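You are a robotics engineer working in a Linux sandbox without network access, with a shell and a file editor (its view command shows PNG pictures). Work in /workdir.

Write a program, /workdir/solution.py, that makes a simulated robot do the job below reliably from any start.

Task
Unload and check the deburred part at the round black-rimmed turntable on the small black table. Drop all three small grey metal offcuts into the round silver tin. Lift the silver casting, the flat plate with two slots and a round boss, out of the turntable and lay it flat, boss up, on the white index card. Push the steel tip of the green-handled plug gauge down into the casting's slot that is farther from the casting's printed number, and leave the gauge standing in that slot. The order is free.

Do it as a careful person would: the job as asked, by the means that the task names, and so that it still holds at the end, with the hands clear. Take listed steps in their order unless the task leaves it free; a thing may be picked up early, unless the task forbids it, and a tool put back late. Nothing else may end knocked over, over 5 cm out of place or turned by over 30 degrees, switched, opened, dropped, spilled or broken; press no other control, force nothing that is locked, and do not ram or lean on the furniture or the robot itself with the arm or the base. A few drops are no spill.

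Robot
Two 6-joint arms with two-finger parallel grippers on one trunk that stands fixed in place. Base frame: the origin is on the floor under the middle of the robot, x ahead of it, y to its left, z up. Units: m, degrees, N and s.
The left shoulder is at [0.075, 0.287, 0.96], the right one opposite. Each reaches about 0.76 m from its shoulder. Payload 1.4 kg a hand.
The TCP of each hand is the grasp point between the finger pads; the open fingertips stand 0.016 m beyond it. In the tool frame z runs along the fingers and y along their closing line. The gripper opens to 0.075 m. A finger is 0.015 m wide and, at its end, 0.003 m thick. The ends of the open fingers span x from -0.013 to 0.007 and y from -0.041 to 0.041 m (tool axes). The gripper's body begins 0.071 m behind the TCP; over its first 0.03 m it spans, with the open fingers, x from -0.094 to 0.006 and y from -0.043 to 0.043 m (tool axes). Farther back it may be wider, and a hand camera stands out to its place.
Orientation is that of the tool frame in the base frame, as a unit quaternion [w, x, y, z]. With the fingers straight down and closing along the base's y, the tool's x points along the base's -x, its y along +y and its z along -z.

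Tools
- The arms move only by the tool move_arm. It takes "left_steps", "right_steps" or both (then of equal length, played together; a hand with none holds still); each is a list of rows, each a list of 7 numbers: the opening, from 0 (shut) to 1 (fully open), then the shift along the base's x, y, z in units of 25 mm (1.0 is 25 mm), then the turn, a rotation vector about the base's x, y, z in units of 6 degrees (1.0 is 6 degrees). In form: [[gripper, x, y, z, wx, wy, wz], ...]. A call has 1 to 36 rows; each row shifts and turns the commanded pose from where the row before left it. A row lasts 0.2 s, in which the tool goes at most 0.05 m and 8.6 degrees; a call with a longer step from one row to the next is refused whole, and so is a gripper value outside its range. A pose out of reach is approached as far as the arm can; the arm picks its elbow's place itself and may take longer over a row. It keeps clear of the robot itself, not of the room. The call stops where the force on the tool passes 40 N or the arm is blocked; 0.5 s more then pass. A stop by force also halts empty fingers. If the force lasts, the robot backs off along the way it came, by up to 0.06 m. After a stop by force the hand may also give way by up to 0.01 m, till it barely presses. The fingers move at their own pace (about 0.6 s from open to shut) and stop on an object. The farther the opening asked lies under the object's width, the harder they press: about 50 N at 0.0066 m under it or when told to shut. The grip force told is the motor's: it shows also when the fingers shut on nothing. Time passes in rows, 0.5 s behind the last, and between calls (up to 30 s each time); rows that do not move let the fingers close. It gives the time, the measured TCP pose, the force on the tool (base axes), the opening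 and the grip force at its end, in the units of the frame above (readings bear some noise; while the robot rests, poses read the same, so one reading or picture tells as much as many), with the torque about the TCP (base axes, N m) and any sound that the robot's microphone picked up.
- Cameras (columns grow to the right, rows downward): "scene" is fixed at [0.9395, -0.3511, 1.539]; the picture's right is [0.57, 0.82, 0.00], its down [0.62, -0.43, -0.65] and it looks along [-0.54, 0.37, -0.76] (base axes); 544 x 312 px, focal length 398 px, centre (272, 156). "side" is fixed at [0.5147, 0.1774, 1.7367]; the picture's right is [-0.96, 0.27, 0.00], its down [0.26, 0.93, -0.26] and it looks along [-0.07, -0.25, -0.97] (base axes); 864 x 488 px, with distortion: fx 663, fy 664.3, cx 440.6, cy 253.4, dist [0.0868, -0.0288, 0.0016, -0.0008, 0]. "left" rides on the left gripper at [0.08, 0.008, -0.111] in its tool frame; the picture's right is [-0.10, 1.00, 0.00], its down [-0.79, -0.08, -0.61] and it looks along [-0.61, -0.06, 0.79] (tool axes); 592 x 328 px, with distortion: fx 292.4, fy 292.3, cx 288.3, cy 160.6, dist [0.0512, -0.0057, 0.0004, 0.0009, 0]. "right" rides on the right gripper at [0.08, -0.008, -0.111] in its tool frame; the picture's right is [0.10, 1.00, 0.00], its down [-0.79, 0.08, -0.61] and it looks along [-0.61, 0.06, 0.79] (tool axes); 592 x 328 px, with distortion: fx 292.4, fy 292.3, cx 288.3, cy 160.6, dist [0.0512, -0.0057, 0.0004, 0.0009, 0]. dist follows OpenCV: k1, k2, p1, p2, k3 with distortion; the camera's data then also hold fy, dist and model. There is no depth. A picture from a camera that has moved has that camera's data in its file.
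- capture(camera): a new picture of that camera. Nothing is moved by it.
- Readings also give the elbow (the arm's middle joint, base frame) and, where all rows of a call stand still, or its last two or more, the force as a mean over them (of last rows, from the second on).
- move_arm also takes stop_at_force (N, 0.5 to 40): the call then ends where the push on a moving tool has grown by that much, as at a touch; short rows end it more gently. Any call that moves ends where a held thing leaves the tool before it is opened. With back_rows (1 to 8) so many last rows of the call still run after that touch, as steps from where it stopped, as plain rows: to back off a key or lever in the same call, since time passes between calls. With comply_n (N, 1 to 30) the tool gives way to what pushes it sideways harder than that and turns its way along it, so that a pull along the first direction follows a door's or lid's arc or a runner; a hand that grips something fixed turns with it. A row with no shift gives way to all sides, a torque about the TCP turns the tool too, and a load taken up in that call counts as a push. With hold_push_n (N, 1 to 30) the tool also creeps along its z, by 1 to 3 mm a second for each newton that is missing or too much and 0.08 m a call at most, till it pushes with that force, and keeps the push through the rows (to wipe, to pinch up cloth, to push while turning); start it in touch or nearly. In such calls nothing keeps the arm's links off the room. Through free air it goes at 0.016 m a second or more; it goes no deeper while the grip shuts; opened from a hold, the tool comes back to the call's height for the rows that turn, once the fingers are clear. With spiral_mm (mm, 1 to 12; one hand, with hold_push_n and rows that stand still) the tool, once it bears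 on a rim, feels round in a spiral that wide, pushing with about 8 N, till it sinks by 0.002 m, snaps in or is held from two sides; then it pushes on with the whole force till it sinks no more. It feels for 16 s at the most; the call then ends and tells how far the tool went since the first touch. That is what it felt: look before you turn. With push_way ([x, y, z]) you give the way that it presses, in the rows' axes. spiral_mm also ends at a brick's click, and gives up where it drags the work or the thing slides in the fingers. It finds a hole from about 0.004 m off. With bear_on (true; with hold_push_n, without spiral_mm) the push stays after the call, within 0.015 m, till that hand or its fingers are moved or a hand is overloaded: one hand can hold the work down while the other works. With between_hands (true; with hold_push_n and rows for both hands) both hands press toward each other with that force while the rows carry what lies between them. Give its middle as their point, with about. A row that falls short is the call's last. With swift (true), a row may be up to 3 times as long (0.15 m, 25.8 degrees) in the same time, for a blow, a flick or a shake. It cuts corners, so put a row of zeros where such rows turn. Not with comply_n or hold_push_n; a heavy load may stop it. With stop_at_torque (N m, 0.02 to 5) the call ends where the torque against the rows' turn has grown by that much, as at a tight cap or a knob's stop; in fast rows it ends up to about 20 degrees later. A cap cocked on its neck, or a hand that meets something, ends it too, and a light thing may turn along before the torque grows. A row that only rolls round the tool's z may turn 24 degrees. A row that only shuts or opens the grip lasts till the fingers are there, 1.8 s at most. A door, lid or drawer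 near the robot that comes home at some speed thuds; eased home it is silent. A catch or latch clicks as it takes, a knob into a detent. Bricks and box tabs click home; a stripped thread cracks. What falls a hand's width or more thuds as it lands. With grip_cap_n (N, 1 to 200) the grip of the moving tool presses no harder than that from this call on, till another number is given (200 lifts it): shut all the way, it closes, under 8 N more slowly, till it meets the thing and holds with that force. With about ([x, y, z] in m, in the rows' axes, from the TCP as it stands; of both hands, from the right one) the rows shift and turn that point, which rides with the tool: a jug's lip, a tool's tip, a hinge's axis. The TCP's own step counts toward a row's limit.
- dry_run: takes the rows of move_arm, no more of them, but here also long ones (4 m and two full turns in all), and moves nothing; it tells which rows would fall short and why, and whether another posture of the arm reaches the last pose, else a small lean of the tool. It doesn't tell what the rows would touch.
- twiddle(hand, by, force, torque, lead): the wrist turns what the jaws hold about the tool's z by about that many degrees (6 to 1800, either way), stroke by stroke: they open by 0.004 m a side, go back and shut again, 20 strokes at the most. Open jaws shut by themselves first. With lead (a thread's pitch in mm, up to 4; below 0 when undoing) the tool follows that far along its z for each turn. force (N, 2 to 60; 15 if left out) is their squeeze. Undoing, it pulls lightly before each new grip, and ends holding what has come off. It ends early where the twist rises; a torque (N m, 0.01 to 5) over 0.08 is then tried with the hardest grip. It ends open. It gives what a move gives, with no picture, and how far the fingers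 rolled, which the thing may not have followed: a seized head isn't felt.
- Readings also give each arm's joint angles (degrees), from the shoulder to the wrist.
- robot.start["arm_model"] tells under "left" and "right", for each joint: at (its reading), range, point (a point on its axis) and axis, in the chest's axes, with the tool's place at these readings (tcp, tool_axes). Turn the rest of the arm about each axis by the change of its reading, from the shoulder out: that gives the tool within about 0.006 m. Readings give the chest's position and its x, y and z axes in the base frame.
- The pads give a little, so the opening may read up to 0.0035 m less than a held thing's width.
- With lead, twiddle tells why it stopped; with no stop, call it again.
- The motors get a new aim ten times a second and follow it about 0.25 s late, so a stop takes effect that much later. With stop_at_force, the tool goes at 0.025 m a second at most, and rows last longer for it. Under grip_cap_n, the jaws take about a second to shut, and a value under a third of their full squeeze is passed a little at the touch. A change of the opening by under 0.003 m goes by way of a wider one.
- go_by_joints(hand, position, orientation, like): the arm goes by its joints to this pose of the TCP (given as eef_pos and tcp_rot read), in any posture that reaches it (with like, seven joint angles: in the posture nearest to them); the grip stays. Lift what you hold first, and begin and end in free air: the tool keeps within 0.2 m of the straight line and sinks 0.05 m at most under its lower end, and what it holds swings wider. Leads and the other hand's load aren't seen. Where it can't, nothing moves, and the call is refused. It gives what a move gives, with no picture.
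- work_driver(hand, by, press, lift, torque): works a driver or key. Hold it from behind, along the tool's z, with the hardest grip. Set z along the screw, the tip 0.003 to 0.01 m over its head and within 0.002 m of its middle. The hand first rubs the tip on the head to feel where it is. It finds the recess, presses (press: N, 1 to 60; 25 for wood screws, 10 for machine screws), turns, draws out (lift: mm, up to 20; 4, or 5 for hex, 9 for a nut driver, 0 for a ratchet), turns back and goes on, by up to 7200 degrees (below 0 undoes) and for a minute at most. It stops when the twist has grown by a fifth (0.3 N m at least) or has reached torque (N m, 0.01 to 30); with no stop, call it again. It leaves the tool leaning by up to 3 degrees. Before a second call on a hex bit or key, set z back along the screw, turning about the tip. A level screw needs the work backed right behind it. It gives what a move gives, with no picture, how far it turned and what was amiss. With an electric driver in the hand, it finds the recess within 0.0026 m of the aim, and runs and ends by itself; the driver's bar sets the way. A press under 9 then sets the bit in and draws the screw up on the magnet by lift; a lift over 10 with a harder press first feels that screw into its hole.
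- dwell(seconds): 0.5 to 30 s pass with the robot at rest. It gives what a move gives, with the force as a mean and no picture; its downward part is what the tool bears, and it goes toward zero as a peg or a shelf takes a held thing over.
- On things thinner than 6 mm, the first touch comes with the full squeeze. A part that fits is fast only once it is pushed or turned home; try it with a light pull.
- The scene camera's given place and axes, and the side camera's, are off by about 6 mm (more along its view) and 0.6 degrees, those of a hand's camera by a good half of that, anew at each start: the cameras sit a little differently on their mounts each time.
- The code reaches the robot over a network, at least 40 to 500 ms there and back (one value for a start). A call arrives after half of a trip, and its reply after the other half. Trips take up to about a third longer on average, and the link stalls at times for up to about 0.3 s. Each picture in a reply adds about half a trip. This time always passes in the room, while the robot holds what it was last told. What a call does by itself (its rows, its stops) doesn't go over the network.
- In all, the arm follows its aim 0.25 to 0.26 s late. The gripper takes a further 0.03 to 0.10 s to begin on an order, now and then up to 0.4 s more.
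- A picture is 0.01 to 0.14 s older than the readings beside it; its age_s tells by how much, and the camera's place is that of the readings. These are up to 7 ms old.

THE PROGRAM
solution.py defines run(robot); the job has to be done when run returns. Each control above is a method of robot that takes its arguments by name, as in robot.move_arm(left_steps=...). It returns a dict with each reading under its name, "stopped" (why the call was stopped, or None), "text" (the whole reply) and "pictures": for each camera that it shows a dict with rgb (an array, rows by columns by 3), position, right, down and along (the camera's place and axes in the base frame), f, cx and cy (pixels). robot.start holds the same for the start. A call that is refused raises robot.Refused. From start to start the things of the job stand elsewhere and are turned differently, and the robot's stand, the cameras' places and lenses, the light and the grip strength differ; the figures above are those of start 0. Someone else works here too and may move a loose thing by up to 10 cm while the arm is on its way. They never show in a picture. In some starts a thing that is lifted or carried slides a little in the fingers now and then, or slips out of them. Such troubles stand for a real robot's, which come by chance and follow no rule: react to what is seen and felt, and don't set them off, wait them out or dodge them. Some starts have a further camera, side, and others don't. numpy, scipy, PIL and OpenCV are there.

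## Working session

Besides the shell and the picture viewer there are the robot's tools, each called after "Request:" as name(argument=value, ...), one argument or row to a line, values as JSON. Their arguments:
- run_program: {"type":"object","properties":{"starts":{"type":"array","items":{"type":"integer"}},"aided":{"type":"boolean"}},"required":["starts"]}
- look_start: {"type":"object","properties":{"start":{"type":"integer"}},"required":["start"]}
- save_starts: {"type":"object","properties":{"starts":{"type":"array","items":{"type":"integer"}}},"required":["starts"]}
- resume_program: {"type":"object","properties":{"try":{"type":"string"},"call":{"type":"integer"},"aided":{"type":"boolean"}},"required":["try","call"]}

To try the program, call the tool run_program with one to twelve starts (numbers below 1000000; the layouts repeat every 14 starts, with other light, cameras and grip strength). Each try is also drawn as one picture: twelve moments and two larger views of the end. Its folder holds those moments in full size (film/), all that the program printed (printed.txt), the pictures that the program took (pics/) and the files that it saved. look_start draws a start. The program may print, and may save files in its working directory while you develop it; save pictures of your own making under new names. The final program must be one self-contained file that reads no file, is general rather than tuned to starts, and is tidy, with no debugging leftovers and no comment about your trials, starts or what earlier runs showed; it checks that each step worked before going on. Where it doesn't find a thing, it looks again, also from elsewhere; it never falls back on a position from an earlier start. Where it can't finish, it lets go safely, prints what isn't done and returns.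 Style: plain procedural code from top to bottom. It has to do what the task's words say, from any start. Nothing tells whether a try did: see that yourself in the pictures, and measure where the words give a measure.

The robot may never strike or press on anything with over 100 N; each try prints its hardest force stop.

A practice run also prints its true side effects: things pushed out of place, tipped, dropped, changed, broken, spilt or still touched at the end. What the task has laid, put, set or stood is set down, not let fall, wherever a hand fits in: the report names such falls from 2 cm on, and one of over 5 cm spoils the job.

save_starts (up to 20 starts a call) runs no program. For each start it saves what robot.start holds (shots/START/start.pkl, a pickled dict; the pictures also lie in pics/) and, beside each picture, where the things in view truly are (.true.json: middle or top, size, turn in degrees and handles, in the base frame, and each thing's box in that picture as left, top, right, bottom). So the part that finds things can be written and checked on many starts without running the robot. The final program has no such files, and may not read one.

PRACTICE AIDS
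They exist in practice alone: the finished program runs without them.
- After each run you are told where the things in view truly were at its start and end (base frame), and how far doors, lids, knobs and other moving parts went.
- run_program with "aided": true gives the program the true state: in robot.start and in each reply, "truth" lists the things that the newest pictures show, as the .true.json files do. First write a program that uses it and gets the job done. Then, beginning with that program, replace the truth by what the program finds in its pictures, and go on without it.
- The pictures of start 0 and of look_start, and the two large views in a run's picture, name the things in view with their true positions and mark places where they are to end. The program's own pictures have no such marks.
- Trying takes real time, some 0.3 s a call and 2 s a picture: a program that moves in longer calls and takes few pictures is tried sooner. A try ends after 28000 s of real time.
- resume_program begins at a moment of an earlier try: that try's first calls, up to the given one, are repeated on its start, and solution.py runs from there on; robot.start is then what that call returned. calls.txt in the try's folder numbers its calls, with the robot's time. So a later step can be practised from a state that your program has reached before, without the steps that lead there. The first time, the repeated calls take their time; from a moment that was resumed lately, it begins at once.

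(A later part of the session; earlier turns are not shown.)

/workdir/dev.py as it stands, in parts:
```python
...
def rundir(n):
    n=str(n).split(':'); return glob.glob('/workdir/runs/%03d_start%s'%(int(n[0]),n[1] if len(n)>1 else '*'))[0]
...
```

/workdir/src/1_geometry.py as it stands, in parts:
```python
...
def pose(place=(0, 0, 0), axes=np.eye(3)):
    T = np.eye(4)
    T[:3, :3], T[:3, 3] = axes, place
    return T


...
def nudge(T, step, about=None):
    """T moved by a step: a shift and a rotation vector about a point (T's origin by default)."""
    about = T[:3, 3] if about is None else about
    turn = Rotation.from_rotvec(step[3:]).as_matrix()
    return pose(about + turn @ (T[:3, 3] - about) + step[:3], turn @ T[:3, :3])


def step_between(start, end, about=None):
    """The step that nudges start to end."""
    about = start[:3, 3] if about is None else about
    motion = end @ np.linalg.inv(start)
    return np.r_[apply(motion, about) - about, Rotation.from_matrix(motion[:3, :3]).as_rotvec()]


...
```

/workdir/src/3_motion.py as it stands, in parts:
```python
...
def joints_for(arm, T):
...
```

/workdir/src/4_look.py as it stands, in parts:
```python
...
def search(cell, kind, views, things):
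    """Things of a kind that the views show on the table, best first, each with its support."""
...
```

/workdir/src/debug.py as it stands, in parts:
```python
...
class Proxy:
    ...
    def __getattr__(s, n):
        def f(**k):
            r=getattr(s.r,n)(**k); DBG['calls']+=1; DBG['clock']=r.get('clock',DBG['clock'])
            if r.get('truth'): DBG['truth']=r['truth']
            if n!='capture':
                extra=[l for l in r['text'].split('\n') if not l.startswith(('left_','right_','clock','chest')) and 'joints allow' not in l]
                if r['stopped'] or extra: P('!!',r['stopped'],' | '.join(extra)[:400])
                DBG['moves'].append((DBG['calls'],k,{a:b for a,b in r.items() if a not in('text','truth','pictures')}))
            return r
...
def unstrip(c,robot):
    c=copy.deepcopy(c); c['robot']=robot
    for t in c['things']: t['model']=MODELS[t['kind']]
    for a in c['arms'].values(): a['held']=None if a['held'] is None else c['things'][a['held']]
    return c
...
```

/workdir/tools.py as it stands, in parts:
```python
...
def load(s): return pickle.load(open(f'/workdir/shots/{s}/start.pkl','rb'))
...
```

```bash
cd /workdir && sed -n '/>> place_casting/,$p' runs/010_start0/dbg.txt | grep -v "  \. " | cut -c1-200
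```

```text
[65]  >> place_casting
[65]   plan_casting_grasp 1.4s ['left', '[614.  -5. 828.] az -45 lean 60 side 4']
[65]   plan_casting_place 0.2s [0.267, ['[ 542. -209.  777.] az -30 lean 60 side -0']]
[65]   plan_watch 10.6s ['[ 480. -325.  856.] az 60 lean 48 side 0']
[67]   travel right True n 1 to [ 480. -325.  856.] miss [-0.6 -0.3 -8.7] [-0.1  1.2  0.1] F [-5.2  4.4  0.2] w 74.9
[68]     travel left True n 1 to [597.  11. 868.] miss [-1.4  0.2  0.9] [ 0.3 -0.1  0.2] F [-4.7  2.   0.9] w 23.9
[69]     view left e [  1.3   5.9 -15.7] [ 2.5  2.3 -0.8] d [ 0.1 -3.  -0.2] [-0.  -0.2 -0.5]  tab 0.58/163 cas 0.82/231 tin 0.90/40 car 0.90/34 gau 0.62/43
[73]     move_straight left True n 1 to [606.   3. 847.] miss [-0.2 -1.   0.3] [-0.3  0.1 -0.2] F [-5.3  2.7  1.8] w 59.8
[74]     view left e [  1.7   7.  -15.7] [ 2.5  2.2 -0.8] d [ 0.4  0.9 -0. ] [-0.  -0.1 -0. ]  tab 0.47/115 cas 0.84/388 tin 0.76/77 car 0.88/30 gau 0.50/34
[76]     move_straight left True n 2 to [614.  -5. 827.] miss [ 0.9 -0.4  0.6] [ 0.1 -0.2  0.1] F [-8.4  3.7  1.3] w 59.8
[76]    approach -> True
[77]   take casting True w 39.6 err[-1.9 -1.8 -0.5] yaw -136/-135.0 tilt 3.8/3 F [-1.3  1.2  1.4]
[78]   !! stopped in row 20 (left hand): the arm was blocked; the commanded pose is now the measured one stops so far: 1 | stopped in row 20 (left hand): the arm was blocked; the commanded pose is now
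[79]    !! None stops so far: 1
[80]    !! None stops so far: 1
[81]    !! None stops so far: 1
[82]    !! stopped in row 7 (left hand): the arm was blocked; the commanded pose is now the measured one stops so far: 2 | stopped in row 7 (left hand): the arm was blocked; the commanded pose is now 
[82]   move_straight left False n 4 to [614.  -6. 863.] miss [-24.5  10.8 -29.8] [3.  7.2 0.3] F [-0.1  0.2 -1.5] w 39.5
[83]   view left e [  1.    7.5 -16.6] [ 2.4  2.6 -0.8] d [ 2.  -1.4  0.9] [-0.3 -0.2  0.1]  tab 0.42/136 cas 0.28/462 tin 0.85/138 car 0.64/47 gau 0.63/41
[85]   measure_load True sup ['0.81/444', '0.76/111', '0.79/119'] err[-1.1 -1.  -1.2] yaw -135/-135.0 tilt 0.2/0 grip [-0.7  0.   2. ] [ 0.3 -6.4 -0.7] w 39.5
[85]   >> set_down_casting
[85]    plan_casting_place 0.2s [0.86, ['[ 530. -209.  778.] az -45 lean 54 side 1']]
[86]     !! None stops so far: 2
[87]     !! stopped in row 4 (left hand): the arm was blocked; the commanded pose is now the measured one stops so far: 3 | stopped in row 4 (left hand): the arm was blocked; the commanded pose is now
[87]    travel left False n 2 to [ 530. -209.  853.] miss [-23.4  22.8 -64.9] [6.7 7.7 0.3] F [-0.5 -0.3 -3.4] w 39.6
[87]   set_down_casting -> False
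[88]   !! None stops so far: 3
[89]   !! None stops so far: 3
[90]    !! None stops so far: 3
[90]   move_straight left True n 1 to [ 494. -173.  828.] miss [  2.    3.4 -16. ] [ 2.2 -0.4 -0.4] F [ 6.1 -7.1 -0.9] w 60.3
[91]   view left e [  2.2  14.5 -16.3] [ 3.7  1.6 -0.7] d [-0.9  1.2 -2.2] [ 0.3 -0.1  0.1]  tab 0.59/336 cas 0.20/362 tin 0.74/76 car 0.34/16 gau 0.69/65
[92]   view right e [-5.   5.8 -3.5] [ 0.4  2.7 -0.6] d [1.7 1.9 1.3] [0. 0. 0.]  tab 0.64/409 cas 0.24/183 tin 0.63/40 car 0.75/35 gau 0.57/49
[94]   plan_casting_grasp 0.5s ['right', '[ 504. -182.  779.] az -46 lean 42 side 1']
[95]    !! None stops so far: 3
[95]   travel right True n 1 to [ 270. -420.  980.] miss [0.1 1.  0.8] [-0.   0.   0.1] F [ 0.2  0.7 -2.4] w 74.9
[95]   plan_casting_place 0.1s [0.0, ['[ 579. -215.  777.] az 10 lean 45 side 0']]
[95]   plan_watch 5.0s ['[567. -10. 865.] az -42 lean 40 side 0']
[96]   !! None stops so far: 3
[97]    !! None stops so far: 3
[97]   travel left True n 1 to [567. -10. 865.] miss [  5.1   1.7 -14.5] [ 1.9 -0.8 -1.2] F [-3.7  2.  -1.9] w 74.9
[98]      !! None stops so far: 3
[98]     travel right True n 1 to [ 493. -172.  819.] miss [2.2 0.4 3.4] [ 1.2  0.  -0.1] F [-2.8 -1.7  1.3] w 74.9
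[99]     view right e [-4.7 -5.3 -4.3] [-1.3  1.8 -0.4] d [ 0.5 -0.5  0. ] [-0.  -0.   0.2]  tab 0.59/385 cas 0.34/283 tin 0.76/56 car 0.46/11 gau 0.71/77
[102]     !! None stops so far: 3
[103]      !! None right hand out of reach, approached as far as the arm can: row 3 (row 3: the arm would meet the other arm; short by 0.003 m and 0.0 degrees) | stops so far: 3
[103]     move_straight right False n 1 to [ 494. -172.  799.] miss [1.6 2.2 5.8] [ 0.1 -0.5  0.8] F [-3.1 -3.4  1.6] w 60.0
[104]      !! None stops so far: 3
[104]     move_straight right True n 1 to [ 484. -158.  845.] miss [-3.1 -1.4 -9.6] [-1.2  0.3 -0.1] F [ 1.1  0.  -2.2] w 60.0
[104]    approach -> False
[104]   take casting False w 60.0 err[-5.1  3.4  3.4] yaw -138/-136.0 tilt 2.9/2 F [ 1.1  0.  -2.2]
[104]   plan_casting_grasp 2.5s ['right', '[ 499. -177.  779.] az -48 lean 62 side 1']
[105]    !! None stops so far: 3
[105]   travel right True n 1 to [ 270. -420.  980.] miss [-1.2 -1.5 -5.2] [-0.5  0.1 -0.3] F [ 2.8 -0.5  0.9] w 60.0
[105]   plan_casting_place 0.1s [0.001, ['[ 575. -215.  777.] az 5 lean 65 side -0']]
[105]   plan_watch 4.6s ['[567. -10. 865.] az -42 lean 40 side 0']
[106]    !! None stops so far: 3
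[106]   travel left True n 1 to [567. -10. 865.] miss [-0.9 -0.1  0.3] [ 0.2  0.  -0.1] F [ 5.  -3.1 -0.7] w 74.9
[107]      !! None stops so far: 3
[107]     travel right True n 1 to [ 483. -160.  819.] miss [ 1.2  2.7 -1.9] [-0.  -0.2  0.1] F [-1.7 -4.1  1.1] w 60.0
[108]     view right e [-2.3 -5.1 -3.8] [-1.7  1.5 -0.2] d [ 0.2  0.7 -1.3] [-0.1  0.1  0.2]  tab 0.64/140 cas 0.36/217 tin 0.80/137 gau 0.72/66
[111]      !! None right hand out of reach, approached as far as the arm can: row 2 (row 2: the arm would meet the other arm; short by 0.008 m and 1.0 degrees) | stops so far: 3
[111]     move_straight right False n 1 to [ 494. -172.  799.] miss [-6.8 13.  11.5] [ 0.3 -0.6  1.5] F [-3.1 -3.7  1. ] w 60.0
[112]      !! None stops so far: 3
[112]     move_straight right True n 1 to [ 471. -141.  851.] miss [-0.7 -4.7 -7.3] [-1.4  1.2 -0.5] F [ 1.2 -0.5 -3.2] w 60.0
[112]    approach -> False
[112]   take casting False w 60.0 err[-0.9 -2.   3.3] yaw -140/-136.0 tilt 2.9/2 F [ 1.2 -0.5 -3.2]
[112]   plan_casting_grasp 2.8s ['right', '[ 502. -181.  779.] az -50 lean 22 side 1']
[113]    !! None stops so far: 3
[113]   travel right True n 1 to [ 270. -420.  980.] miss [ 0.2 -1.2 -1.4] [ 0.2  0.2 -0.1] F [ 4.1 -1.5  0. ] w 60.0
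[113]   plan_casting_place 0.2s [0.0, ['[ 579. -215.  777.] az 10 lean 25 side 0']]
[113]   plan_watch 5.3s ['[536. -37. 867.] az -72 lean 40 side 0']
[114]    !! None stops so far: 3
[114]   travel left True n 1 to [536. -37. 867.] miss [ 6.9 -2.7  0.9] [ 0.3 -1.9  0.5] F [-5.6  3.6 -0.6] w 74.9
[115]      !! None stops so far: 3
[115]     travel right True n 1 to [ 496. -175.  819.] miss [ 2.6 -1.9  0.7] [-0.7  0.   0. ] F [-5.3 -3.2  0.5] w 60.0
[116]     view right e [-3.1 -8.2 -4.6] [-0.8  2.  -1.4] d [ 2.6 -3.9 -1.1] [ 0.4 -0.  -0.8]  tab 0.68/352 cas 0.43/318 car 0.11/18 gau 0.63/62
[119]      !! None stops so far: 3
[120]      !! None stops so far: 3
[121]      !! None stops so far: 3
[121]     move_straight right True n 3 to [ 499. -178.  799.] miss [-0.5 -1.5 -2.7] [-0.1  0.1 -0.4] F [-1.7 -1.8 -0.7] w 60.0
[122]     view right e [-4.1 -6.3 -4.5] [-0.9  2.1 -0.9] d [-1.   1.9  0.1] [-0.1  0.1  0.5]  tab 0.59/319 cas 0.45/388 tin 0.06/67 car 0.00/9 gau 0.53/53
[123]      !! None stops so far: 3
[123]     move_straight right True n 1 to [ 503. -182.  779.] miss [-0.4  1.1  0.8] [-0.1 -0.2 -0.1] F [-2.1  0.3  0.6] w 60.0
[123]    approach -> True
[124]    !! None stops so far: 3
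[124]   take casting True w 39.6 err[-2.2 -1.6  3.4] yaw -138/-136.0 tilt 2.9/2 F [-2.2  0.1  1.4]
[125]   !! None stops so far: 3
[126]    !! None stops so far: 3
[127]    !! None stops so far: 3
[127]   move_straight right True n 2 to [ 501. -181.  814.] miss [ 1.7 -1.   2.1] [ 0.2 -0.4 -0.1] F [ 7.   2.6 -8.4] w 39.6
[128]   view right e [-5.7 -5.2 -7.4] [-1.1  2.4 -0.7] d [-0.5  2.1 -1.5] [-0.2  0.   0.3]  tab 0.58/239 cas 0.36/454 tin 0.04/40 car 0.15/14 gau 0.68/58
[130]   measure_load True sup ['0.85/471', '0.40/102', '0.18/42'] err[-0.2 -4.5 -0.5] yaw -136/-135.0 tilt 2.3/2 grip [-2.5  0.1  5.2] [-1.1 -3.6 -1.6] w 39.6
[130]   >> set_down_casting
[130]    plan_casting_place 0.1s [0.0, ['[ 574. -216.  781.] az 8 lean 22 side -1']]
[131]     !! None stops so far: 3
[131]    travel right True n 1 to [ 574. -216.  856.] miss [-0.2  2.8 -1.7] [ 0.6 -0.4  0.3] F [ 2.5  0.5 -4.1] w 39.7
[132]    view left e [  0.1  11.6 -11.1] [ 2.6  2.2 -0.7] d [-0.6  1.9  0.5] [0.2 0.  0.1]  tab 0.61/240 cas 0.62/159 tin 0.81/117 car 0.88/60 gau 0.62/32
[133]    view right e [-6.4 -1.5 -7.9] [-0.4  2.3 -0.3] d [0.1 0.3 1.7] [ 0.4 -0.5  0.4]  tab 0.58/211 cas 0.83/471 tin 0.49/22 car 0.41/7
[135]    measure_load True sup ['0.59/159', '0.82/470', '0.66/81', '0.61/61'] err[ 0.  -1.9  0.1] yaw -80/-80.0 tilt 1.0/0 grip [ 0.   0.  -0.1] [ 0.7 -0.   0.1] w 39.7
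[135]    plan_casting_place 0.1s [0.0, ['[ 574. -216.  780.] az 9 lean 21 side -0']]
[136]     !! None stops so far: 3
[136]    move_straight right True n 1 to [ 574. -216.  795.] miss [-1.7 -1.  -1. ] [ 0.   0.  -0.1] F [-3.3 -0.8 -5. ] w 39.7
[137]    view left e [  0.1  11.8 -11.1] [ 2.6  2.2 -0.7] d [-0.   0.2  0.1] [-0.  0.  0.]  tab 0.63/273 cas 0.61/159 tin 0.86/117 car 0.21/10 gau 0.69/34
[138]    view right e [-6.6 -0.7 -6.5] [-0.7  2.5 -0.3] d [0.4 0.6 0.8] [-0.2  0.   0. ]  tab 0.65/270 cas 0.82/470 car 0.41/23 gau 0.36/21
[140]    measure_load True sup ['0.58/159', '0.87/472', '0.81/76', '0.92/41'] err[-0.5 -1.7  0.6] yaw -80/-80.0 tilt 0.5/1 grip [ 0.1 -0.6  0.1] [-0.7  0.2 -0.2] w 39.7
[141]     !! None stops so far: 3
[141]    move_straight right True n 1 to [ 574. -216.  786.] miss [ 0.8  0.1 -1.7] [-0.2  0.3  0.1] F [-3.4 -0.7 -4.4] w 39.7
[142]     !! None stops so far: 3
[142]    move_straight right True n 1 to [ 574. -216.  779.] miss [3.2 1.3 2.2] [ 0.4 -0.2  0. ] F [ 5.   0.3 -2.7] w 39.7
[142]   set_down_casting -> True
[143]   !! None stops so far: 3
[144]   !! None stops so far: 3
[145]    !! None stops so far: 3
[145]   move_straight right True n 1 to [ 569. -215.  828.] miss [ 3.7 -0.3  5.1] [-0.1 -0.7 -0. ] F [ 1.8  0.8 -2. ] w 59.6
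[146]   view left e [  0.   11.9 -11.1] [ 2.6  2.3 -0.8] d [-0.   0.1  0. ] [-0.  0. -0.]  tab 0.64/280 cas 0.54/174 tin 0.87/117 car 0.07/7 gau 0.67/42
[147]   view right e [-5.9 -1.5 -5.8] [-0.4  2.1 -0.5] d [-0.4 -0.9 -1.3] [ 0.   0.1 -0.1]  tab 0.65/419 cas 0.64/300 tin 0.10/9
[149]  place_casting -> None
[149]  >> stand_gauge
[149]   plan_gauge_grasp 0.1s [7.437, ['right', '[-39.   0.  70.] az 0 lean 35 side 0']]
[149]   plan_gauge_turn 7.0s ['right', '[-41.   0.  20.] az 0 lean 78 side 0', '[ 541. -324.  747.] az -60 lean -90 side 0']
[149]   >> turn_gauge
[150]     !! None stops so far: 3
[150]    travel left True n 1 to [270. 162. 980.] miss [-6.5  2.  -9.5] [-2.3  1.4  0.5] F [ 3.5 -1.5  0.4] w 74.9
[151]       !! None stops so far: 3
[152]       !! None stops so far: 3
[152]      travel right True n 2 to [ 511. -285.  798.] miss [ 1.4 -0.5  2.6] [-0.1 -0.4  0. ] F [-1.8 -0.7  1.1] w 59.6
[153]      view right e [-6.9  2.1 -2.3] [-0.3  2.2 -0.7] d [-0.5  1.4  0.9] [ 0.1 -0.1 -0.1]  tab 0.71/299 cas 0.94/290 gau 0.62/102
[156]      !! None stops so far: 3
[157]       !! None stops so far: 3
[157]      move_straight right True n 1 to [ 513. -285.  778.] miss [-3.1  0.7 -1.4] [ 0.1  0.7 -0.1] F [-3.1  0.   2. ] w 36.0
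[158]      view right e [-6.7  2.2 -2. ] [-0.2  2.2 -0.7] d [ 0.1  0.  -0.4] [ 0.  -0.1  0. ]  tab 0.86/302 cas 0.95/258 gau 0.70/108
[159]       !! None stops so far: 3
[160]       !! None stops so far: 3
[161]       !! None stops so far: 3
[161]      move_straight right True n 3 to [ 516. -285.  758.] miss [ 0.7 -0.6 -0.3] [-0.1 -0.2 -0.2] F [ 1.7  0.1 -2.8] w 36.0
[161]     approach -> True
[162]     !! None stops so far: 3
[162]    take gauge True w 14.6 err[-0.8  1.1  0. ] yaw 7/-85.0 tilt 90.0/90 F [3.8 0.3 0.1]
[163]     !! None stops so far: 3
[164]     !! None stops so far: 3
[165]     !! None stops so far: 3
[165]    move_straight right True n 3 to [ 516. -284.  777.] miss [-1.1 -0.1 -1.1] [0.1 0.2 0.1] F [-1.4  0.1  1.2] w 14.6
[166]     !! None stops so far: 3
[166]    travel right True n 1 to [ 519. -285.  777.] miss [-2.   0.4  1.1] [-0.2  1.1  0. ] F [-5.5  1.1 -0.1] w 14.8
[167]    view right e [-5.9  2.2 -2. ] [-0.5  2.3 -0.5] d [-0.1  3.   0.9] [-0.2  0.1  0.2]  tab 0.81/241 cas 0.88/208 gau 0.59/87
[168]     !! None stops so far: 3
[169]     !! None stops so far: 3
[170]     !! None stops so far: 3
[170]    move_straight right True n 3 to [ 519. -285.  757.] miss [ 0.9  0.1 -0.2] [ 0.1 -0.2 -0. ] F [ 4.9  0.  -0.9] w 14.8
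[171]    !! None stops so far: 3
[172]    !! None stops so far: 3
[173]     !! None stops so far: 3
[173]    move_straight right True n 1 to [ 517. -281.  797.] miss [-3.2 -1.4 -5.7] [0.  0.5 0.1] F [-1.1 -0.7 -1.8] w 35.9
[174]    view right e [-6.2  1.1 -2.1] [-0.5  2.5 -0.8] d [-0.3 -1.   0.1] [-0.   0.2 -0.2]  tab 0.67/285 cas 0.66/204 gau 0.35/104
[174]   turn_gauge -> None
[174]   plan_gauge_grasp 0.0s [0.012, ['right', '[57. -0. 53.] az -180 lean 55 side -0']]
[174]   plan_watch 1.2s ['[549. -33. 854.] az -87 lean 48 side 0']
[175]    !! None stops so far: 3
[175]   travel left True n 1 to [549. -33. 854.] miss [-9.5 -2.2 -5.2] [ 3.7  0.2 -0.1] F [-8.5  3.3 -0.6] w 74.9
[176]      !! None stops so far: 3
[176]     travel right True n 1 to [ 497. -245.  798.] miss [-0.8 -1.7 -1.2] [ 1.3 -0.1 -0. ] F [ 0.  -0.3  2. ] w 35.9
[177]     view right e [-3.5 -3.5 -2.6] [-1.1  1.5 -0.6] d [ 0.6 -0.3  0.5] [-0.  -0.4  0. ]  tab 0.77/104 cas 0.87/318 gau 0.69/90
[180]      !! None stops so far: 3
[180]     move_straight right True n 1 to [ 500. -251.  778.] miss [-1.  -3.6  0.3] [ 0.2  0.1 -0.2] F [-2.5 -0.3  2.6] w 35.9
[181]     view right e [-3.5 -1.8 -2.3] [-1.   1.6 -0.4] d [0.  1.6 0.1] [0.1 0.1 0.1]  tab 0.79/95 cas 0.69/273 gau 0.60/98
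[182]      !! None stops so far: 3
[182]     move_straight right True n 1 to [ 503. -258.  758.] miss [-0.3  0.  -0.3] [-0.3  0.6  0.3] F [-3.  -1.2  3.7] w 35.9
[182]    approach -> True
[183]    !! None stops so far: 3
[183]   take gauge True w 14.8 err[-1.   0.5 -0.1] yaw 125/-149.0 tilt 90.0/90 F [-3.4 -0.8  2.1]
[184]    !! None stops so far: 3
[184]   move_straight right True n 1 to [ 503. -258.  788.] miss [-1.9  1.8 -2.3] [0.4 0.4 0.2] F [ 1.  -0.4 -3.5] w 14.8
[185]   view right e [-3.7 -2.2 -2.7] [-0.9  1.7 -0.5] d [-0.1 -0.4 -0.4] [ 0.   0.1 -0. ]  tab 0.76/99 cas 0.68/313 gau 0.71/82
[185]   measure_load True sup ['0.74/81'] err[-1.3  1.  -1.3] yaw -175/-149.0 tilt 90.3/89 grip [-0.2  0.2  0.3] [0.8 1.  0.5] w 14.8
[185]   >> insert_gauge
[186]     !! None stops so far: 3
[187]     !! None stops so far: 3
[187]    travel right True n 2 to [ 538. -147.  855.] miss [-0.8  1.  -1.3] [ 0.2  0.3 -0.1] F [ 1.5  1.2 -3.6] w 14.8
[188]    view left e [-1.1 10.3 -9.7] [ 2.   2.3 -0.9] d [-1.  -1.   0.1] [-0.1  0.1 -0.2]  tab 0.61/274 cas 0.55/160 tin 0.78/200 car 0.29/12 gau 0.60/55
[189]    view right e [ -3.6  -0.9 -11.8] [-0.5  2.2 -0.2] d [ 0.1  1.5 -1.3] [ 0.1 -0.2  0.3]  tab 0.61/401 cas 0.74/77 tin 0.85/104 gau 0.61/81
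[191]    measure_load True sup ['0.73/54', '0.52/82', '0.53/13', '0.50/14'] err[-0.   1.   0.1] yaw -161/110.0 tilt 0.3/1 grip [ 0.   0.4 -1.9] [-0.2  0.2 -0.3] w 14.8
[192]     !! None stops so far: 3
[193]     !! None stops so far: 3
[194]     !! None stops so far: 3
[195]     !! None stops so far: 3
[196]     !! None stops so far: 3
[197]     !! None stops so far: 3
[197]    move_straight right True n 6 to [ 539. -148.  842.] miss [-0.4  0.2  0.3] [ 0.1 -0.1 -0. ] F [ 2.3  0.4 -2.2] w 14.8
[198]    view left e [-1.2 10.1 -9.8] [ 2.   2.2 -0.9] d [-0.1 -0.2 -0.1] [-0.  -0.1 -0. ]  tab 0.64/271 cas 0.54/157 tin 0.76/203 car 0.25/12 gau 0.66/50
[199]    view right e [ -3.1  -1.4 -11.7] [-0.5  2.1 -0.2] d [ 0.5 -0.5 -0.1] [-0.1 -0.1  0. ]  tab 0.62/412 cas 0.64/169 tin 0.81/151 gau 0.48/81
[201]    measure_load True sup ['0.67/49', '0.50/81', '0.41/13', '0.51/12'] err[-0.6  0.7  0.3] yaw -161/110.0 tilt 1.5/1 grip [-0.2 -0.5 -0.4] [-0.8 -1.3 -0.4] w 14.8
[202]     !! None stops so far: 3
[203]     !! None stops so far: 3
[204]     !! None stops so far: 3
[204]    move_straight right True n 3 to [ 541. -147.  837.] miss [ 0.6 -0.3  0.2] [-0.1 -0.1 -0. ] F [ 3.3  1.1 -3.4] w 14.8
[205]    view left e [-1.3  9.9 -9.9] [ 2.   2.2 -0.9] d [-0.1 -0.1 -0.2] [-0.  -0.1 -0. ]  tab 0.65/274 cas 0.55/156 tin 0.77/206 car 0.30/12 gau 0.69/49
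[206]    view right e [ -3.   -1.9 -11.5] [-0.5  2.2 -0.3] d [ 0.3 -0.3  0. ] [-0.   0.1 -0.1]  tab 0.59/410 cas 0.69/192 tin 0.78/163 gau 0.46/81
[208]    measure_load True sup ['0.69/49', '0.51/82', '0.48/13', '0.52/11'] err[-0.1  0.7  0.9] yaw -161/110.0 tilt 0.3/1 grip [-0.  -0.4 -0.1] [ 0.4 -0.4  0.4] w 14.8
[209]     !! None stops so far: 3
[209]    move_straight right True n 1 to [ 541. -146.  827.] miss [ 0.4 -0.8  0.7] [0.1 0.  0. ] F [ 0.2 -1.7  2. ] w 14.8
[209]    tip [0.7 0.2 8.7] tilt 0.1 err[-0.4  0.4 -0.6] yaw -161/110.0 tilt 0.1/1
[210]     !! None stops so far: 3
[210]    move_straight right True n 1 to [ 542. -146.  823.] miss [ 0.2 -0.4  1.1] [ 0.1  0.  -0. ] F [-0.1 -0.5  1.5] w 14.8
[211]    view left e [ -1.4   9.9 -10. ] [ 2.   2.2 -0.9] d [-0.  0. -0.] [-0. -0. -0.]  tab 0.64/272 cas 0.59/156 tin 0.78/214 car 0.23/12 gau 0.76/40
[212]    view right e [ -2.5  -2.1 -11.3] [-0.7  2.2 -0.4] d [ 0.3  0.1 -0.1] [-0.1  0.  -0.1]  tab 0.63/397 cas 0.72/251 tin 0.80/170 gau 0.34/78
[214]    measure_load True sup ['0.69/42', '0.50/77', '0.46/10', '0.37/7'] err[0.  1.  0.4] yaw -162/110.0 tilt 0.8/1 grip [ 0.4  0.5 -0. ] [0.6 0.7 0. ] w 14.8
[214]    tip [0.6 0.3 4.7] tilt 0.8 err[0.  1.  0.4] yaw -162/110.0 tilt 0.8/1
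[215]     !! None stops so far: 3
[215]    move_straight right True n 1 to [ 541. -147.  813.] miss [1.5 0.7 4.2] [-0.2 -0.1  0.1] F [ 1.1 -0.2  3.9] w 14.8
[216]    view left e [ -1.4  10.  -10. ] [ 2.   2.2 -1. ] d [-0.  0. -0.] [-0.  0. -0.]  tab 0.64/272 cas 0.53/148 tin 0.78/213 car 0.33/12 gau 0.68/37
[217]    view right e [ -2.5  -2.1 -10.7] [-0.7  2.2 -0.5] d [-0.2  0.1  0.5] [-0.  -0.  -0.1]  tab 0.56/390 cas 0.59/280 tin 0.84/172 gau 0.45/71
[219]    measure_load True sup ['0.69/37', '0.50/71', '0.49/9', '0.32/6'] err[-0.5  0.6 -0.2] yaw -162/110.0 tilt 0.5/0 grip [-0.1  0.3 -0.5] [ 0.3 -0.2  0.1] w 14.8
[219]    tip [ 0.1  1.5 -0.9] tilt 0.5 err[-0.5  0.6 -0.2] yaw -162/110.0 tilt 0.5/0
[220]     !! None stops so far: 3
[220]    move_straight right True n 1 to [ 543. -147.  818.] miss [0.6 1.  0.3] [-0.1 -0.   0.3] F [-6.4 -1.1  2.6] w 14.8
[221]    view left e [ -1.4  10.  -10.1] [ 2.   2.2 -1. ] d [-0.  0. -0.] [-0.  0. -0.]  tab 0.64/268 cas 0.49/147 tin 0.78/215 car 0.32/12 gau 0.78/37
[222]    view right e [ -2.9  -1.5 -10.6] [-0.6  2.1 -0.5] d [-0.3  0.5  0.1] [ 0. -0. -0.]  tab 0.56/391 cas 0.56/278 tin 0.73/172 gau 0.41/73
[224]    measure_load True sup ['0.73/38', '0.49/71', '0.50/9', '0.39/7'] err[-1.5  1.  -0.3] yaw -161/111.0 tilt 0.7/0 grip [0.3 0.8 0.2] [-0.2 -0.1 -0.9] w 14.8
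[224]    tip [-2.   1.9 -1. ] tilt 0.7 err[-1.5  1.  -0.3] yaw -161/111.0 tilt 0.7/0
[224]   insert_gauge -> True
[225]   !! None stops so far: 3
[226]   !! None stops so far: 3
[227]    !! None stops so far: 3
[227]   move_straight right True n 1 to [ 529. -151.  849.] miss [3.8 1.5 5. ] [ 0.5 -1.1  0.2] F [ 3.8  2.7 -2.6] w 35.9
[228]   view left e [ -1.5   9.9 -10.2] [ 2.   2.2 -1. ] d [-0.  -0.1 -0.1] [-0. -0.  0.]  tab 0.63/267 cas 0.52/150 tin 0.78/218 car 0.39/12 gau 0.81/61
[229]   view right e [ -3.1  -1.2 -11.8] [-0.5  2.2 -0.2] d [-0.1  0.2  0.2] [-0.  -0.   0.1]  tab 0.61/397 cas 0.71/84 tin 0.84/108 gau 0.18/63
[231]  stand_gauge -> None
[232]   !! None stops so far: 3
[232]  travel left True n 1 to [270. 162. 980.] miss [-2.1 -3.5 -7.7] [-3.3  1.4  1.5] F [-0.4 -0.9 -1.1] w 74.9
[233]   !! None stops so far: 3
[233]  travel right True n 1 to [ 270. -420.  980.] miss [ 3.9 -0.3  2.1] [-0.8 -1.6  0.2] F [ 2.1 -0.4 -0.4] w 35.9
[233]  clock 490s real 1555s cpu 184s
```

View /workdir/runs/010_start0/film.png

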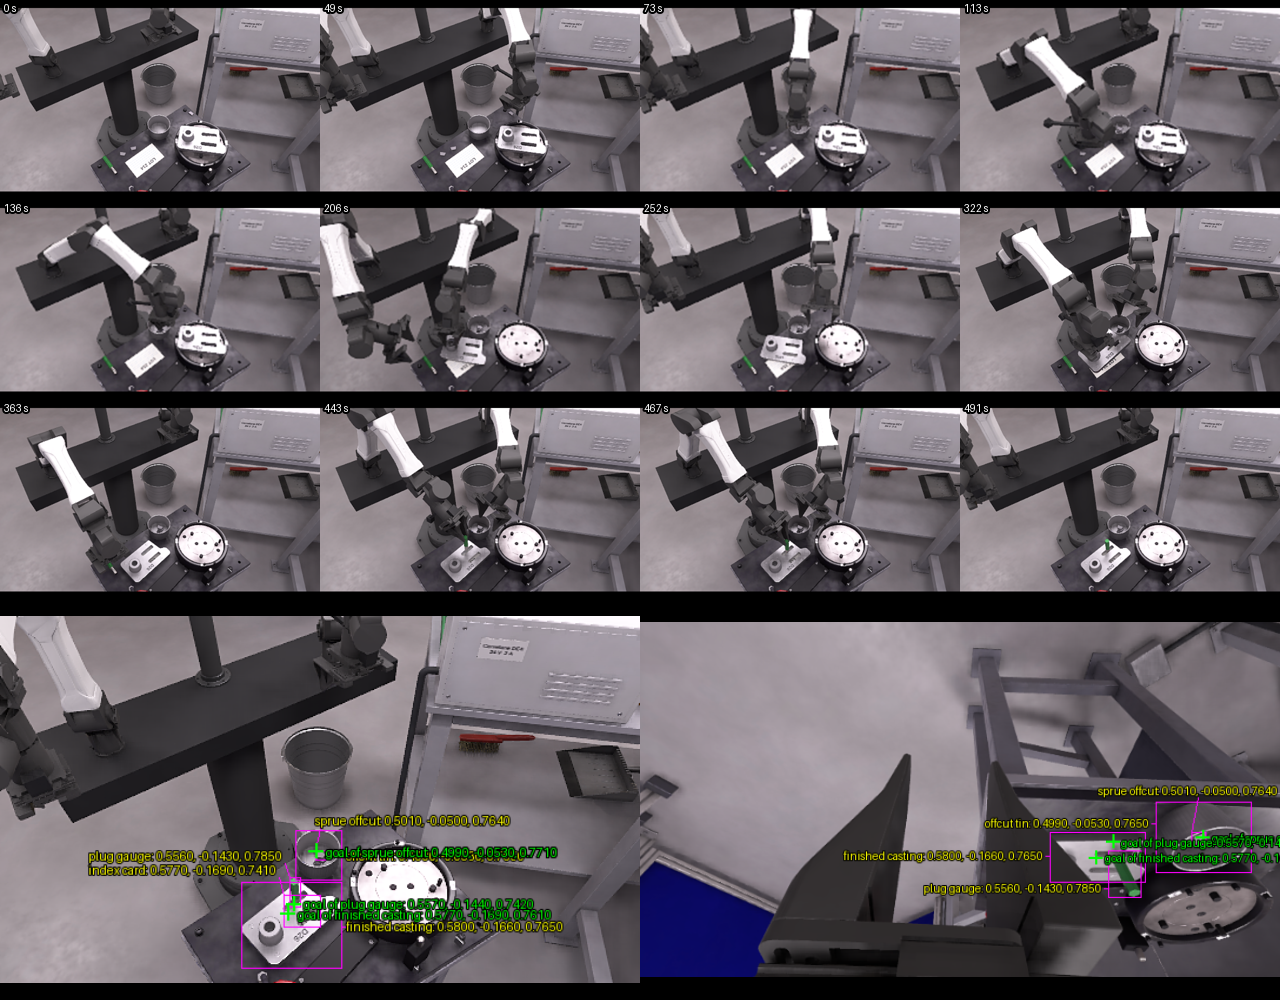

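```bash
cd /workdir && sed -i "s/and 'joints allow' not in l/and 'joints allow' not in l and not l.startswith('stops so far')/" src/debug.py && sed -n '/>> place_casting/,$p' runs/010_start1/dbg.txt | grep -v "  \. \|stops so far: [0-9]*$\|view " | cut -c1-200; cat > t14.py <<'E'
from dev import *
run,side,lo,hi=sys.argv[1],sys.argv[2],int(sys.argv[3]),int(sys.argv[4])
R=pickle.load(open(rundir(run)+'/log.pkl','rb')); arm=dict(side=side,base=np.array([.06,.3 if side=='left' else -.3,.96]))
cmd=unstrip(R['log'][0]['cell'])['arms'][side]['command']; import re
for c,k,r in R['moves']:
    w,x,y,z=r[side+'_tcp_rot']; T=pose(r[side+'_eef_pos'],Rotation.from_quat([x,y,z,w]).as_matrix())
    rows=k.get(side+'_steps',[]); m=r['stopped'] and re.search(r'row (\d+)',r['stopped'])
    for row in rows[:int(m.group(1))] if m else rows: cmd=nudge(cmd,np.r_[np.array(row[1:4])*.025,np.radians(np.array(row[4:])*6)])
    if lo<=c<=hi and rows:
        s=step_between(T,cmd); print(c,len(rows),'t',r['clock'],'q',joints_for(arm,T).round(1),'lead',(joints_for(arm,cmd)-joints_for(arm,T)).round(1),'%.1f mm %.1f deg'%(np.linalg.norm(s[:3])*1e3,np.degrees(np.linalg.norm(s[3:]))),'F',r[side+'_wrist_force'],r['stopped'] and r['stopped'][:50])
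    if m: cmd=T
E
python3 t14.py 10:0 left 76 90;  python3 t14.py 10:1 left 70 100; python3 t14.py 9:3 left 23 50; python3 t14.py 8:11 left 35 70
```

```text
[83]  >> place_casting
[83]   plan_casting_grasp 1.0s ['left', '[655. 105. 827.] az -45 lean 60 side 3']
[83]   plan_casting_place 0.1s [0.164, ['[ 614. -105.  777.] az -10 lean 60 side 0']]
[83]   plan_watch 7.9s ['[ 506. -220.  863.] az 53 lean 48 side 0']
[85]   travel right True n 1 to [ 506. -220.  863.] miss [-1.8 -0.5 -5.8] [ 0.   0.6 -0. ] F [ 2.9  0.6 -1.7] w 74.7
[86]     travel left True n 1 to [638. 121. 867.] miss [-1.3  3.  -4.4] [0.  1.  0.5] F [-7.8  1.2  1. ] w 24.1
[91]     move_straight left True n 1 to [647. 113. 847.] miss [-0.7  0.8  0. ] [-0.  0. -0.] F [-7.9  1.9  0.7] w 60.3
[93]     move_straight left True n 1 to [655. 105. 827.] miss [ 0.2  0.2 -0.6] [ 0.1 -0.1 -0.3] F [-6.3  2.8  2.3] w 60.3
[93]    approach -> True
[94]   take casting True w 39.8 err[ 0.6 -1.3 -1.1] yaw -136/-135.0 tilt 3.2/3 F [-6.3  2.2  2.1]
[96]   move_straight left True n 1 to [655. 105. 862.] miss [ 0.8  0.  -3.2] [-0.1  0.6  0.1] F [ 0.6  0.  -9. ] w 39.8
[99]   measure_load True sup ['0.72/453', '0.76/136', '0.77/84'] err[ 0.1  0.5 -1.2] yaw -136/-135.0 tilt 2.7/3 grip [-0.2  0.4  0.2] [ 0.5 -0.1  0.4] w 39.8
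[99]   >> set_down_casting
[99]    plan_casting_place 0.1s [0.166, ['[ 614. -105.  777.] az -10 lean 60 side -0']]
[100]    travel left True n 1 to [ 614. -105.  852.] miss [-2.2 -0.5 -6.5] [ 0.2  0.7 -0.4] F [ 4.7 -3.4 -6.7] w 39.8
[104]    measure_load True sup ['0.75/452', '0.76/106', '0.89/135', '0.89/111'] err[ 0.9 -1.1  0.3] yaw -99/-100.0 tilt 0.7/1 grip [-0.9 -0.6  2.4] [-0.9 -0.5 -0.4] w 39.8
[104]    plan_casting_place 0.1s [0.165, ['[ 611. -104.  777.] az -11 lean 59 side -0']]
[105]    move_straight left True n 1 to [ 611. -104.  792.] miss [ 0.1 -0.6  1.8] [ 0.3 -0.2 -0.1] F [ 7.8 -8.1 -7.5] w 39.8
[109]    measure_load True sup ['0.73/452', '0.79/112', '0.89/130', '0.98/106'] err[ 0.3 -0.3  1. ] yaw -101/-101.0 tilt 0.5/1 grip [-0.1 -0.3  0.1] [-0.1  0.1  0.1] w 39.8
[110]    move_straight left True n 1 to [ 611. -104.  783.] miss [-1.1 -0.3 -0.5] [ 0.1  0.4 -0.5] F [-12.4  11.1  -2.6] w 39.8
[111]    move_straight left True n 1 to [ 611. -104.  776.] miss [-1.1 -1.8  3.9] [-0.1 -0.1 -0. ] F [-2.   2.3 -3.8] w 39.8
[111]   set_down_casting -> True
[114]   move_straight left True n 1 to [ 584. -101.  822.] miss [1.1 2.2 2. ] [-0.1 -0.6  0.1] F [ 6.2 -4.8 -1.7] w 59.9
[118]  place_casting -> None
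[118]  >> stand_gauge
[118]   plan_gauge_grasp 0.0s [inf, None]
[118]   plan_gauge_turn 8.3s ['right', '[-41.   0.  20.] az 0 lean 78 side 0', '[ 593. -205.  747.] az -45 lean -90 side 0']
[118]   >> turn_gauge
[119]    travel left True n 1 to [270. 271. 980.] miss [2.4 1.6 2.2] [ 0.3 -1.2  0.1] F [ 3.4 -1.   0.4] w 59.9
[120]      travel right True n 1 to [ 552. -175.  798.] miss [ 0.2 -0.7  0.7] [ 0.2 -0.1  0.3] F [-6.8 -1.7  0.6] w 74.7
[125]      move_straight right True n 1 to [ 554. -175.  778.] miss [2.1 0.4 0.4] [ 0.4 -0.1 -0.1] F [-0.5  0.2  1.2] w 36.1
[132]      move_straight right False n 6 to [ 556. -175.  758.] miss [5.1 1.3 2.7] [ 0.5 -1.1  0.3] F [ 2.   1.6 -0.9] w 36.1
[133]      move_straight right True n 1 to [ 557. -175.  800.] miss [-1.9  0.7 -5. ] [-0.2  0.6 -0. ] F [ 1.4  0.4 -1.6] w 36.1
[133]     approach -> False
[133]    take gauge False w 36.1 err[-0.5 -0.1 -0.2] yaw -176/-85.0 tilt 90.0/90 F [ 1.4  0.4 -1.6]
[133]   turn_gauge -> None
[133]   plan_gauge_grasp 0.0s [inf, None]
[133]   plan_gauge_turn 14.7s ['right', '[-38.   0.  29.] az 0 lean 66 side 0', '[ 594. -206.  747.] az -45 lean -90 side 0']
[133]   >> turn_gauge
[134]      travel right True n 1 to [ 546. -176.  798.] miss [-0.6 -0.7 -3.5] [-0.3  0.9 -0. ] F [ 5.1  1.6 -1. ] w 36.1
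[138]      move_straight right True n 1 to [ 551. -175.  778.] miss [-3.1 -0.8 -1.8] [-0.2  0.1 -0.2] F [-3.6 -0.6  1.9] w 36.1
[140]      move_straight right True n 1 to [ 554. -175.  758.] miss [ 0.4 -0.4  0.1] [ 0.2  0.  -0.2] F [-6.6 -2.4 -0.5] w 36.1
[140]     approach -> True
[141]    take gauge True w 14.8 err[-0.6  0.7 -0.2] yaw -176/-85.0 tilt 90.0/90 F [-4.8 -1.2  1.3]
[142]    move_straight right True n 1 to [ 555. -175.  778.] miss [-0.9 -1.1 -0.2] [-0.1  0.4  0. ] F [-0.3 -0.5 -3.1] w 14.8
[144]    travel right True n 2 to [ 561. -174.  778.] miss [-0.1  0.3  2.8] [-0.1 -0.  -0.1] F [ 3.2  1.8 -3. ] w 14.8
[146]    move_straight right True n 1 to [ 561. -174.  758.] miss [0.7 0.5 0.5] [-0.  -0.   0.1] F [-0.1 -1.4  1.7] w 14.8
[149]    move_straight right True n 1 to [ 556. -167.  798.] miss [1.3 1.3 1.5] [ 0.3 -0.5  0. ] F [-4.9 -2.9 -2.3] w 35.6
[150]   turn_gauge -> None
[150]  stand_gauge -> None
[151]  travel right True n 1 to [ 270. -420.  980.] miss [-0.  -1.9  3. ] [-0.8 -1.  -0. ] F [-3.4  2.9 -2. ] w 35.6
[151]  clock 378s real 1078s cpu 122s
76 2 t 175.1 q [-26.5  52.1  69.6  -4.5  14.4  11.5] lead [-0.3  0.6 -0.3 -0.8 -0.2 -0.5] 3.9 mm 0.5 deg F [-8.4, 3.7, 1.3] None
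77 1 t 176.7 q [-26.5  52.1  69.5  -4.6  14.7  11.1] lead [-0.3  0.6 -0.2 -0.7 -0.5 -0. ] 3.5 mm 0.4 deg F [-1.3, 1.2, 1.4] None
78 20 t 181.9 q [-26.6  52.1  69.5  -4.7  14.4  10.9] lead [-0.2 -2.2 -2.1 -8.  -0.3  1.7] 75.0 mm 12.8 deg F [-0.8, 0.3, 0.3] stopped in row 20 (left hand): the arm was blocked
79 9 t 184.4 q [-26.2  49.2  69.9   0.3  14.6  11.4] lead [ 0.2 -3.4 -0.7 -0.2  0.7  0.2] 42.8 mm 4.3 deg F [7.7, -4.1, -9.4] None
80 7 t 186.5 q [-26.6  47.   69.9   5.8  15.5  10.2] lead [-0.3 -4.  -1.3 -6.   0.2  0.6] 76.6 mm 11.5 deg F [3.8, -2.1, -8.0] None
81 8 t 188.8 q [-26.4  48.   69.3   3.3  14.4  10.6] lead [ 0.1 -1.6 -2.4 -7.2 -0.2  1.1] 66.4 mm 11.5 deg F [-4.6, 1.9, -4.9] None
82 7 t 191.4 q [-26.6  47.9  70.    6.2  14.8  10.4] lead [ -0.2  -5.1  -1.7 -11.3  -0.2   2.1] 113.5 mm 18.7 deg F [-0.1, 0.2, -1.5] stopped in row 7 (left hand): the arm was blocked;
86 14 t 199.5 q [-48.7  67.2  27.8  26.2  -1.7  -4.4] lead [-0.2 -3.1  1.4 -4.1  0.4 -1.7] 41.5 mm 6.1 deg F [-6.4, 8.1, -5.3] None
87 4 t 201.5 q [-48.7  72.5  26.6  33.4  -2.4  -4.2] lead [-0.  -4.  -0.9 -7.2 -0.9 -0.5] 81.7 mm 12.2 deg F [-0.5, -0.3, -3.4] stopped in row 4 (left hand): the arm was blocked;
88 17 t 205.6 q [-48.7  73.5  25.8  33.4  -2.6  -3.6] lead [ 0.   5.6 -3.9  7.6  1.4 -1.5] 60.9 mm 9.5 deg F [2.1, -2.6, 1.3] None
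89 1 t 206.7 q [-48.7  73.5  25.9  33.8  -2.7  -4.1] lead [ 0.1  5.6 -4.   7.2  1.6 -1. ] 58.7 mm 8.9 deg F [-3.4, 3.8, 2.8] None
90 7 t 208.8 q [-48.9  65.3  35.   34.3  -3.9  -2.7] lead [-0.1  1.9 -0.5  4.9  0.6 -0.9] 34.6 mm 6.3 deg F [6.1, -7.1, -0.9] None
86 16 t 229.0 q [-12.   46.   71.4   7.2  25.8  20.1] lead [ 0.   0.7 -0.4 -0.5  0.3  0.5] 3.6 mm 0.7 deg F [-7.8, 1.2, 1.0] None
90 1 t 234.9 q [-12.   46.   71.3   7.1  25.9  20. ] lead [ 0.   0.7 -0.3 -0.4  0.2  0.5] 3.8 mm 0.6 deg F [-0.3, -0.9, 0.1] None
91 5 t 236.8 q [-12.7  50.4  67.6   6.1  25.8  19.9] lead [-0.3  0.9 -0.7 -0.4 -0.1 -0.1] 5.1 mm 0.3 deg F [-7.9, 1.9, 0.7] None
93 5 t 241.0 q [-13.4  54.9  64.2   4.7  25.9  19.7] lead [-0.3  0.7 -0.5 -0.5 -0.3 -0.4] 4.7 mm 0.3 deg F [-6.3, 2.8, 2.3] None
94 1 t 242.3 q [-13.4  54.9  64.2   4.7  25.9  19.5] lead [-0.3  0.7 -0.5 -0.6 -0.3 -0.3] 4.8 mm 0.2 deg F [-6.3, 2.2, 2.1] None
95 19 t 247.1 q [-13.5  55.   63.4   5.1  25.7  19.7] lead [-0.3 -2.2 -1.6 -7.8  0.3  1. ] 67.9 mm 12.1 deg F [-9.5, 2.8, -4.8] None
96 9 t 250.0 q [-13.3  51.7  61.7  10.3  26.   19.3] lead [ 0.  -4.5 -2.  -7.1  0.8  1.1] 91.8 mm 14.1 deg F [0.6, 0.0, -9.0] None
100 13 t 258.5 q [-42.4  72.1  23.7  28.8 -28.  -18.8] lead [-0.4 -2.2 -1.8 -5.6 -2.9  1.1] 61.5 mm 9.5 deg F [4.7, -3.4, -6.7] None
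23 1 t 65.5 q [-15.8  42.2  87.1  -4.   22.8  16.2] lead [-0.1  0.6  0.4 -0.2  0.1 -0.3] 8.4 mm 1.0 deg F [0.2, -0.3, 1.6] None
26 17 t 71.8 q [-15.8  42.1  87.4  -4.9  22.9  16.1] lead [-0.1 -1.8 -1.5 -5.9  0.4  1. ] 53.5 mm 9.7 deg F [2.2, 0.1, -5.3] None
29 9 t 76.6 q [-15.6  37.7  85.8   1.5  22.6  16.4] lead [ 0.1 -3.8 -2.5 -6.4  0.8  1.6] 81.9 mm 13.4 deg F [-0.8, 0.3, -10.8] None
35 10 t 84.9 q [-13.9  38.2  95.8 -20.8  27.9  11.2] lead [ 0.1 -1.7 -1.5 -8.7  1.   1.1] 63.0 mm 12.5 deg F [-1.2, -0.9, -2.3] None
36 3 t 86.3 q [-14.1  38.1  95.5 -21.5  27.5  11.4] lead [ 0.3 -3.8 -2.5 -8.8  0.9  1.6] 91.9 mm 16.0 deg F [0.7, -0.3, -10.0] None
42 10 t 94.3 q [-15.7  37.   85.    2.4  23.3  15.8] lead [-0.1 -1.7 -2.3 -6.4  0.4  1.7] 60.9 mm 11.2 deg F [-5.3, 2.5, -5.2] None
48 8 t 101.8 q [-16.7  38.6  77.   16.9  19.5  18.7] lead [-0.2 -1.5 -3.  -4.9 -0.4  1.4] 58.6 mm 10.0 deg F [-6.1, 2.3, -5.9] None
35 8 t 120.6 q [-33.3  69.1  23.2  50.  -25.2 -27.5] lead [-0.  -2.7 -1.2 -0.1 -1.6  0.9] 39.2 mm 4.0 deg F [0.7, -0.5, -7.7] None
36 6 t 122.6 q [-33.2  68.8  22.7  53.  -25.3 -27.1] lead [-0.3 -4.1 -1.3 -2.8 -2.6  0.7] 62.9 mm 8.3 deg F [-0.5, 1.6, -8.2] None
37 7 t 124.8 q [-33.5  67.4  22.2  52.3 -25.9 -26.7] lead [-0.3 -4.1 -0.9 -5.  -3.   0.9] 67.7 mm 10.0 deg F [7.9, -3.8, -6.4] None
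42 12 t 138.3 q [-50.9  58.5  47.9  23.7 -30.6 -22.3] lead [-0.3 -0.8 -2.1 -4.6 -1.7  1. ] 42.7 mm 7.2 deg F [0.7, 0.7, -3.8] None
43 5 t 140.1 q [-51.   59.4  46.   24.  -29.5 -21.9] lead [-0.2 -1.2 -2.7 -4.9 -1.3  0.7] 53.7 mm 8.6 deg F [-3.9, 5.8, -5.4] None
44 4 t 141.7 q [-50.7  59.2  45.6  24.4 -28.7 -22.4] lead [-0.  -3.9 -2.5 -5.3 -1.8  0.3] 82.4 mm 11.7 deg F [5.0, -5.5, -8.2] None
49 3 t 154.2 q [-50.6  59.1  45.2  25.1 -28.7 -22.3] lead [ 0.  -3.9 -2.1 -5.9 -2.2  1. ] 81.3 mm 11.6 deg F [2.9, -4.5, -8.0] None
54 3 t 165.1 q [-50.5  59.   45.2  25.3 -28.5 -21.8] lead [ 0.  -3.9 -1.6 -6.2 -2.4  0.9] 78.2 mm 11.5 deg F [10.6, -12.2, -8.5] None
59 3 t 176.1 q [-50.5  58.7  46.4  24.5 -28.5 -22.1] lead [ 0.1 -3.7 -1.8 -5.6 -2.5  0.6] 76.4 mm 11.1 deg F [6.4, -8.5, -7.7] None
60 4 t 177.7 q [-50.5  59.3  45.7  24.7 -28.6 -21.9] lead [ 0.1 -1.7 -1.9 -5.7 -2.4  1. ] 56.5 mm 9.3 deg F [-10.8, 13.4, -5.2] None
61 4 t 179.4 q [-50.4  59.2  45.4  25.  -28.7 -21.8] lead [ 0.2 -4.2 -0.9 -6.1 -2.4  0.8] 76.3 mm 11.1 deg F [1.1, -1.0, -7.7] None
62 4 t 181.2 q [-50.4  58.4  47.3  23.7 -28.6 -21.6] lead [ 0.2 -3.7 -2.1 -4.8 -2.   0.3] 75.4 mm 10.7 deg F [-3.8, 4.7, -7.5] None
63 4 t 182.8 q [-50.4  58.9  45.1  25.3 -28.5 -22. ] lead [ 0.1 -1.8 -1.6 -6.3 -2.5  0.4] 56.5 mm 9.8 deg F [-4.2, 4.9, -5.0] None
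68 3 t 194.0 q [-50.6  58.8  46.1  24.7 -28.6 -21.7] lead [-0.1 -3.8 -1.2 -5.7 -2.5  0.6] 72.0 mm 10.7 deg F [3.1, -2.2, -7.4] None
69 4 t 195.6 q [-50.3  58.9  46.   24.8 -28.7 -22.1] lead [ 0.1 -3.8 -1.1 -5.8 -2.4  0.6] 72.4 mm 10.8 deg F [-3.4, 3.6, -6.8] None
70 4 t 197.2 q [-50.5  58.7  46.5  24.1 -28.5 -21.8] lead [-0.1 -3.6 -1.6 -5.2 -2.1  0.7] 71.8 mm 10.3 deg F [5.7, -8.2, -6.7] None
```

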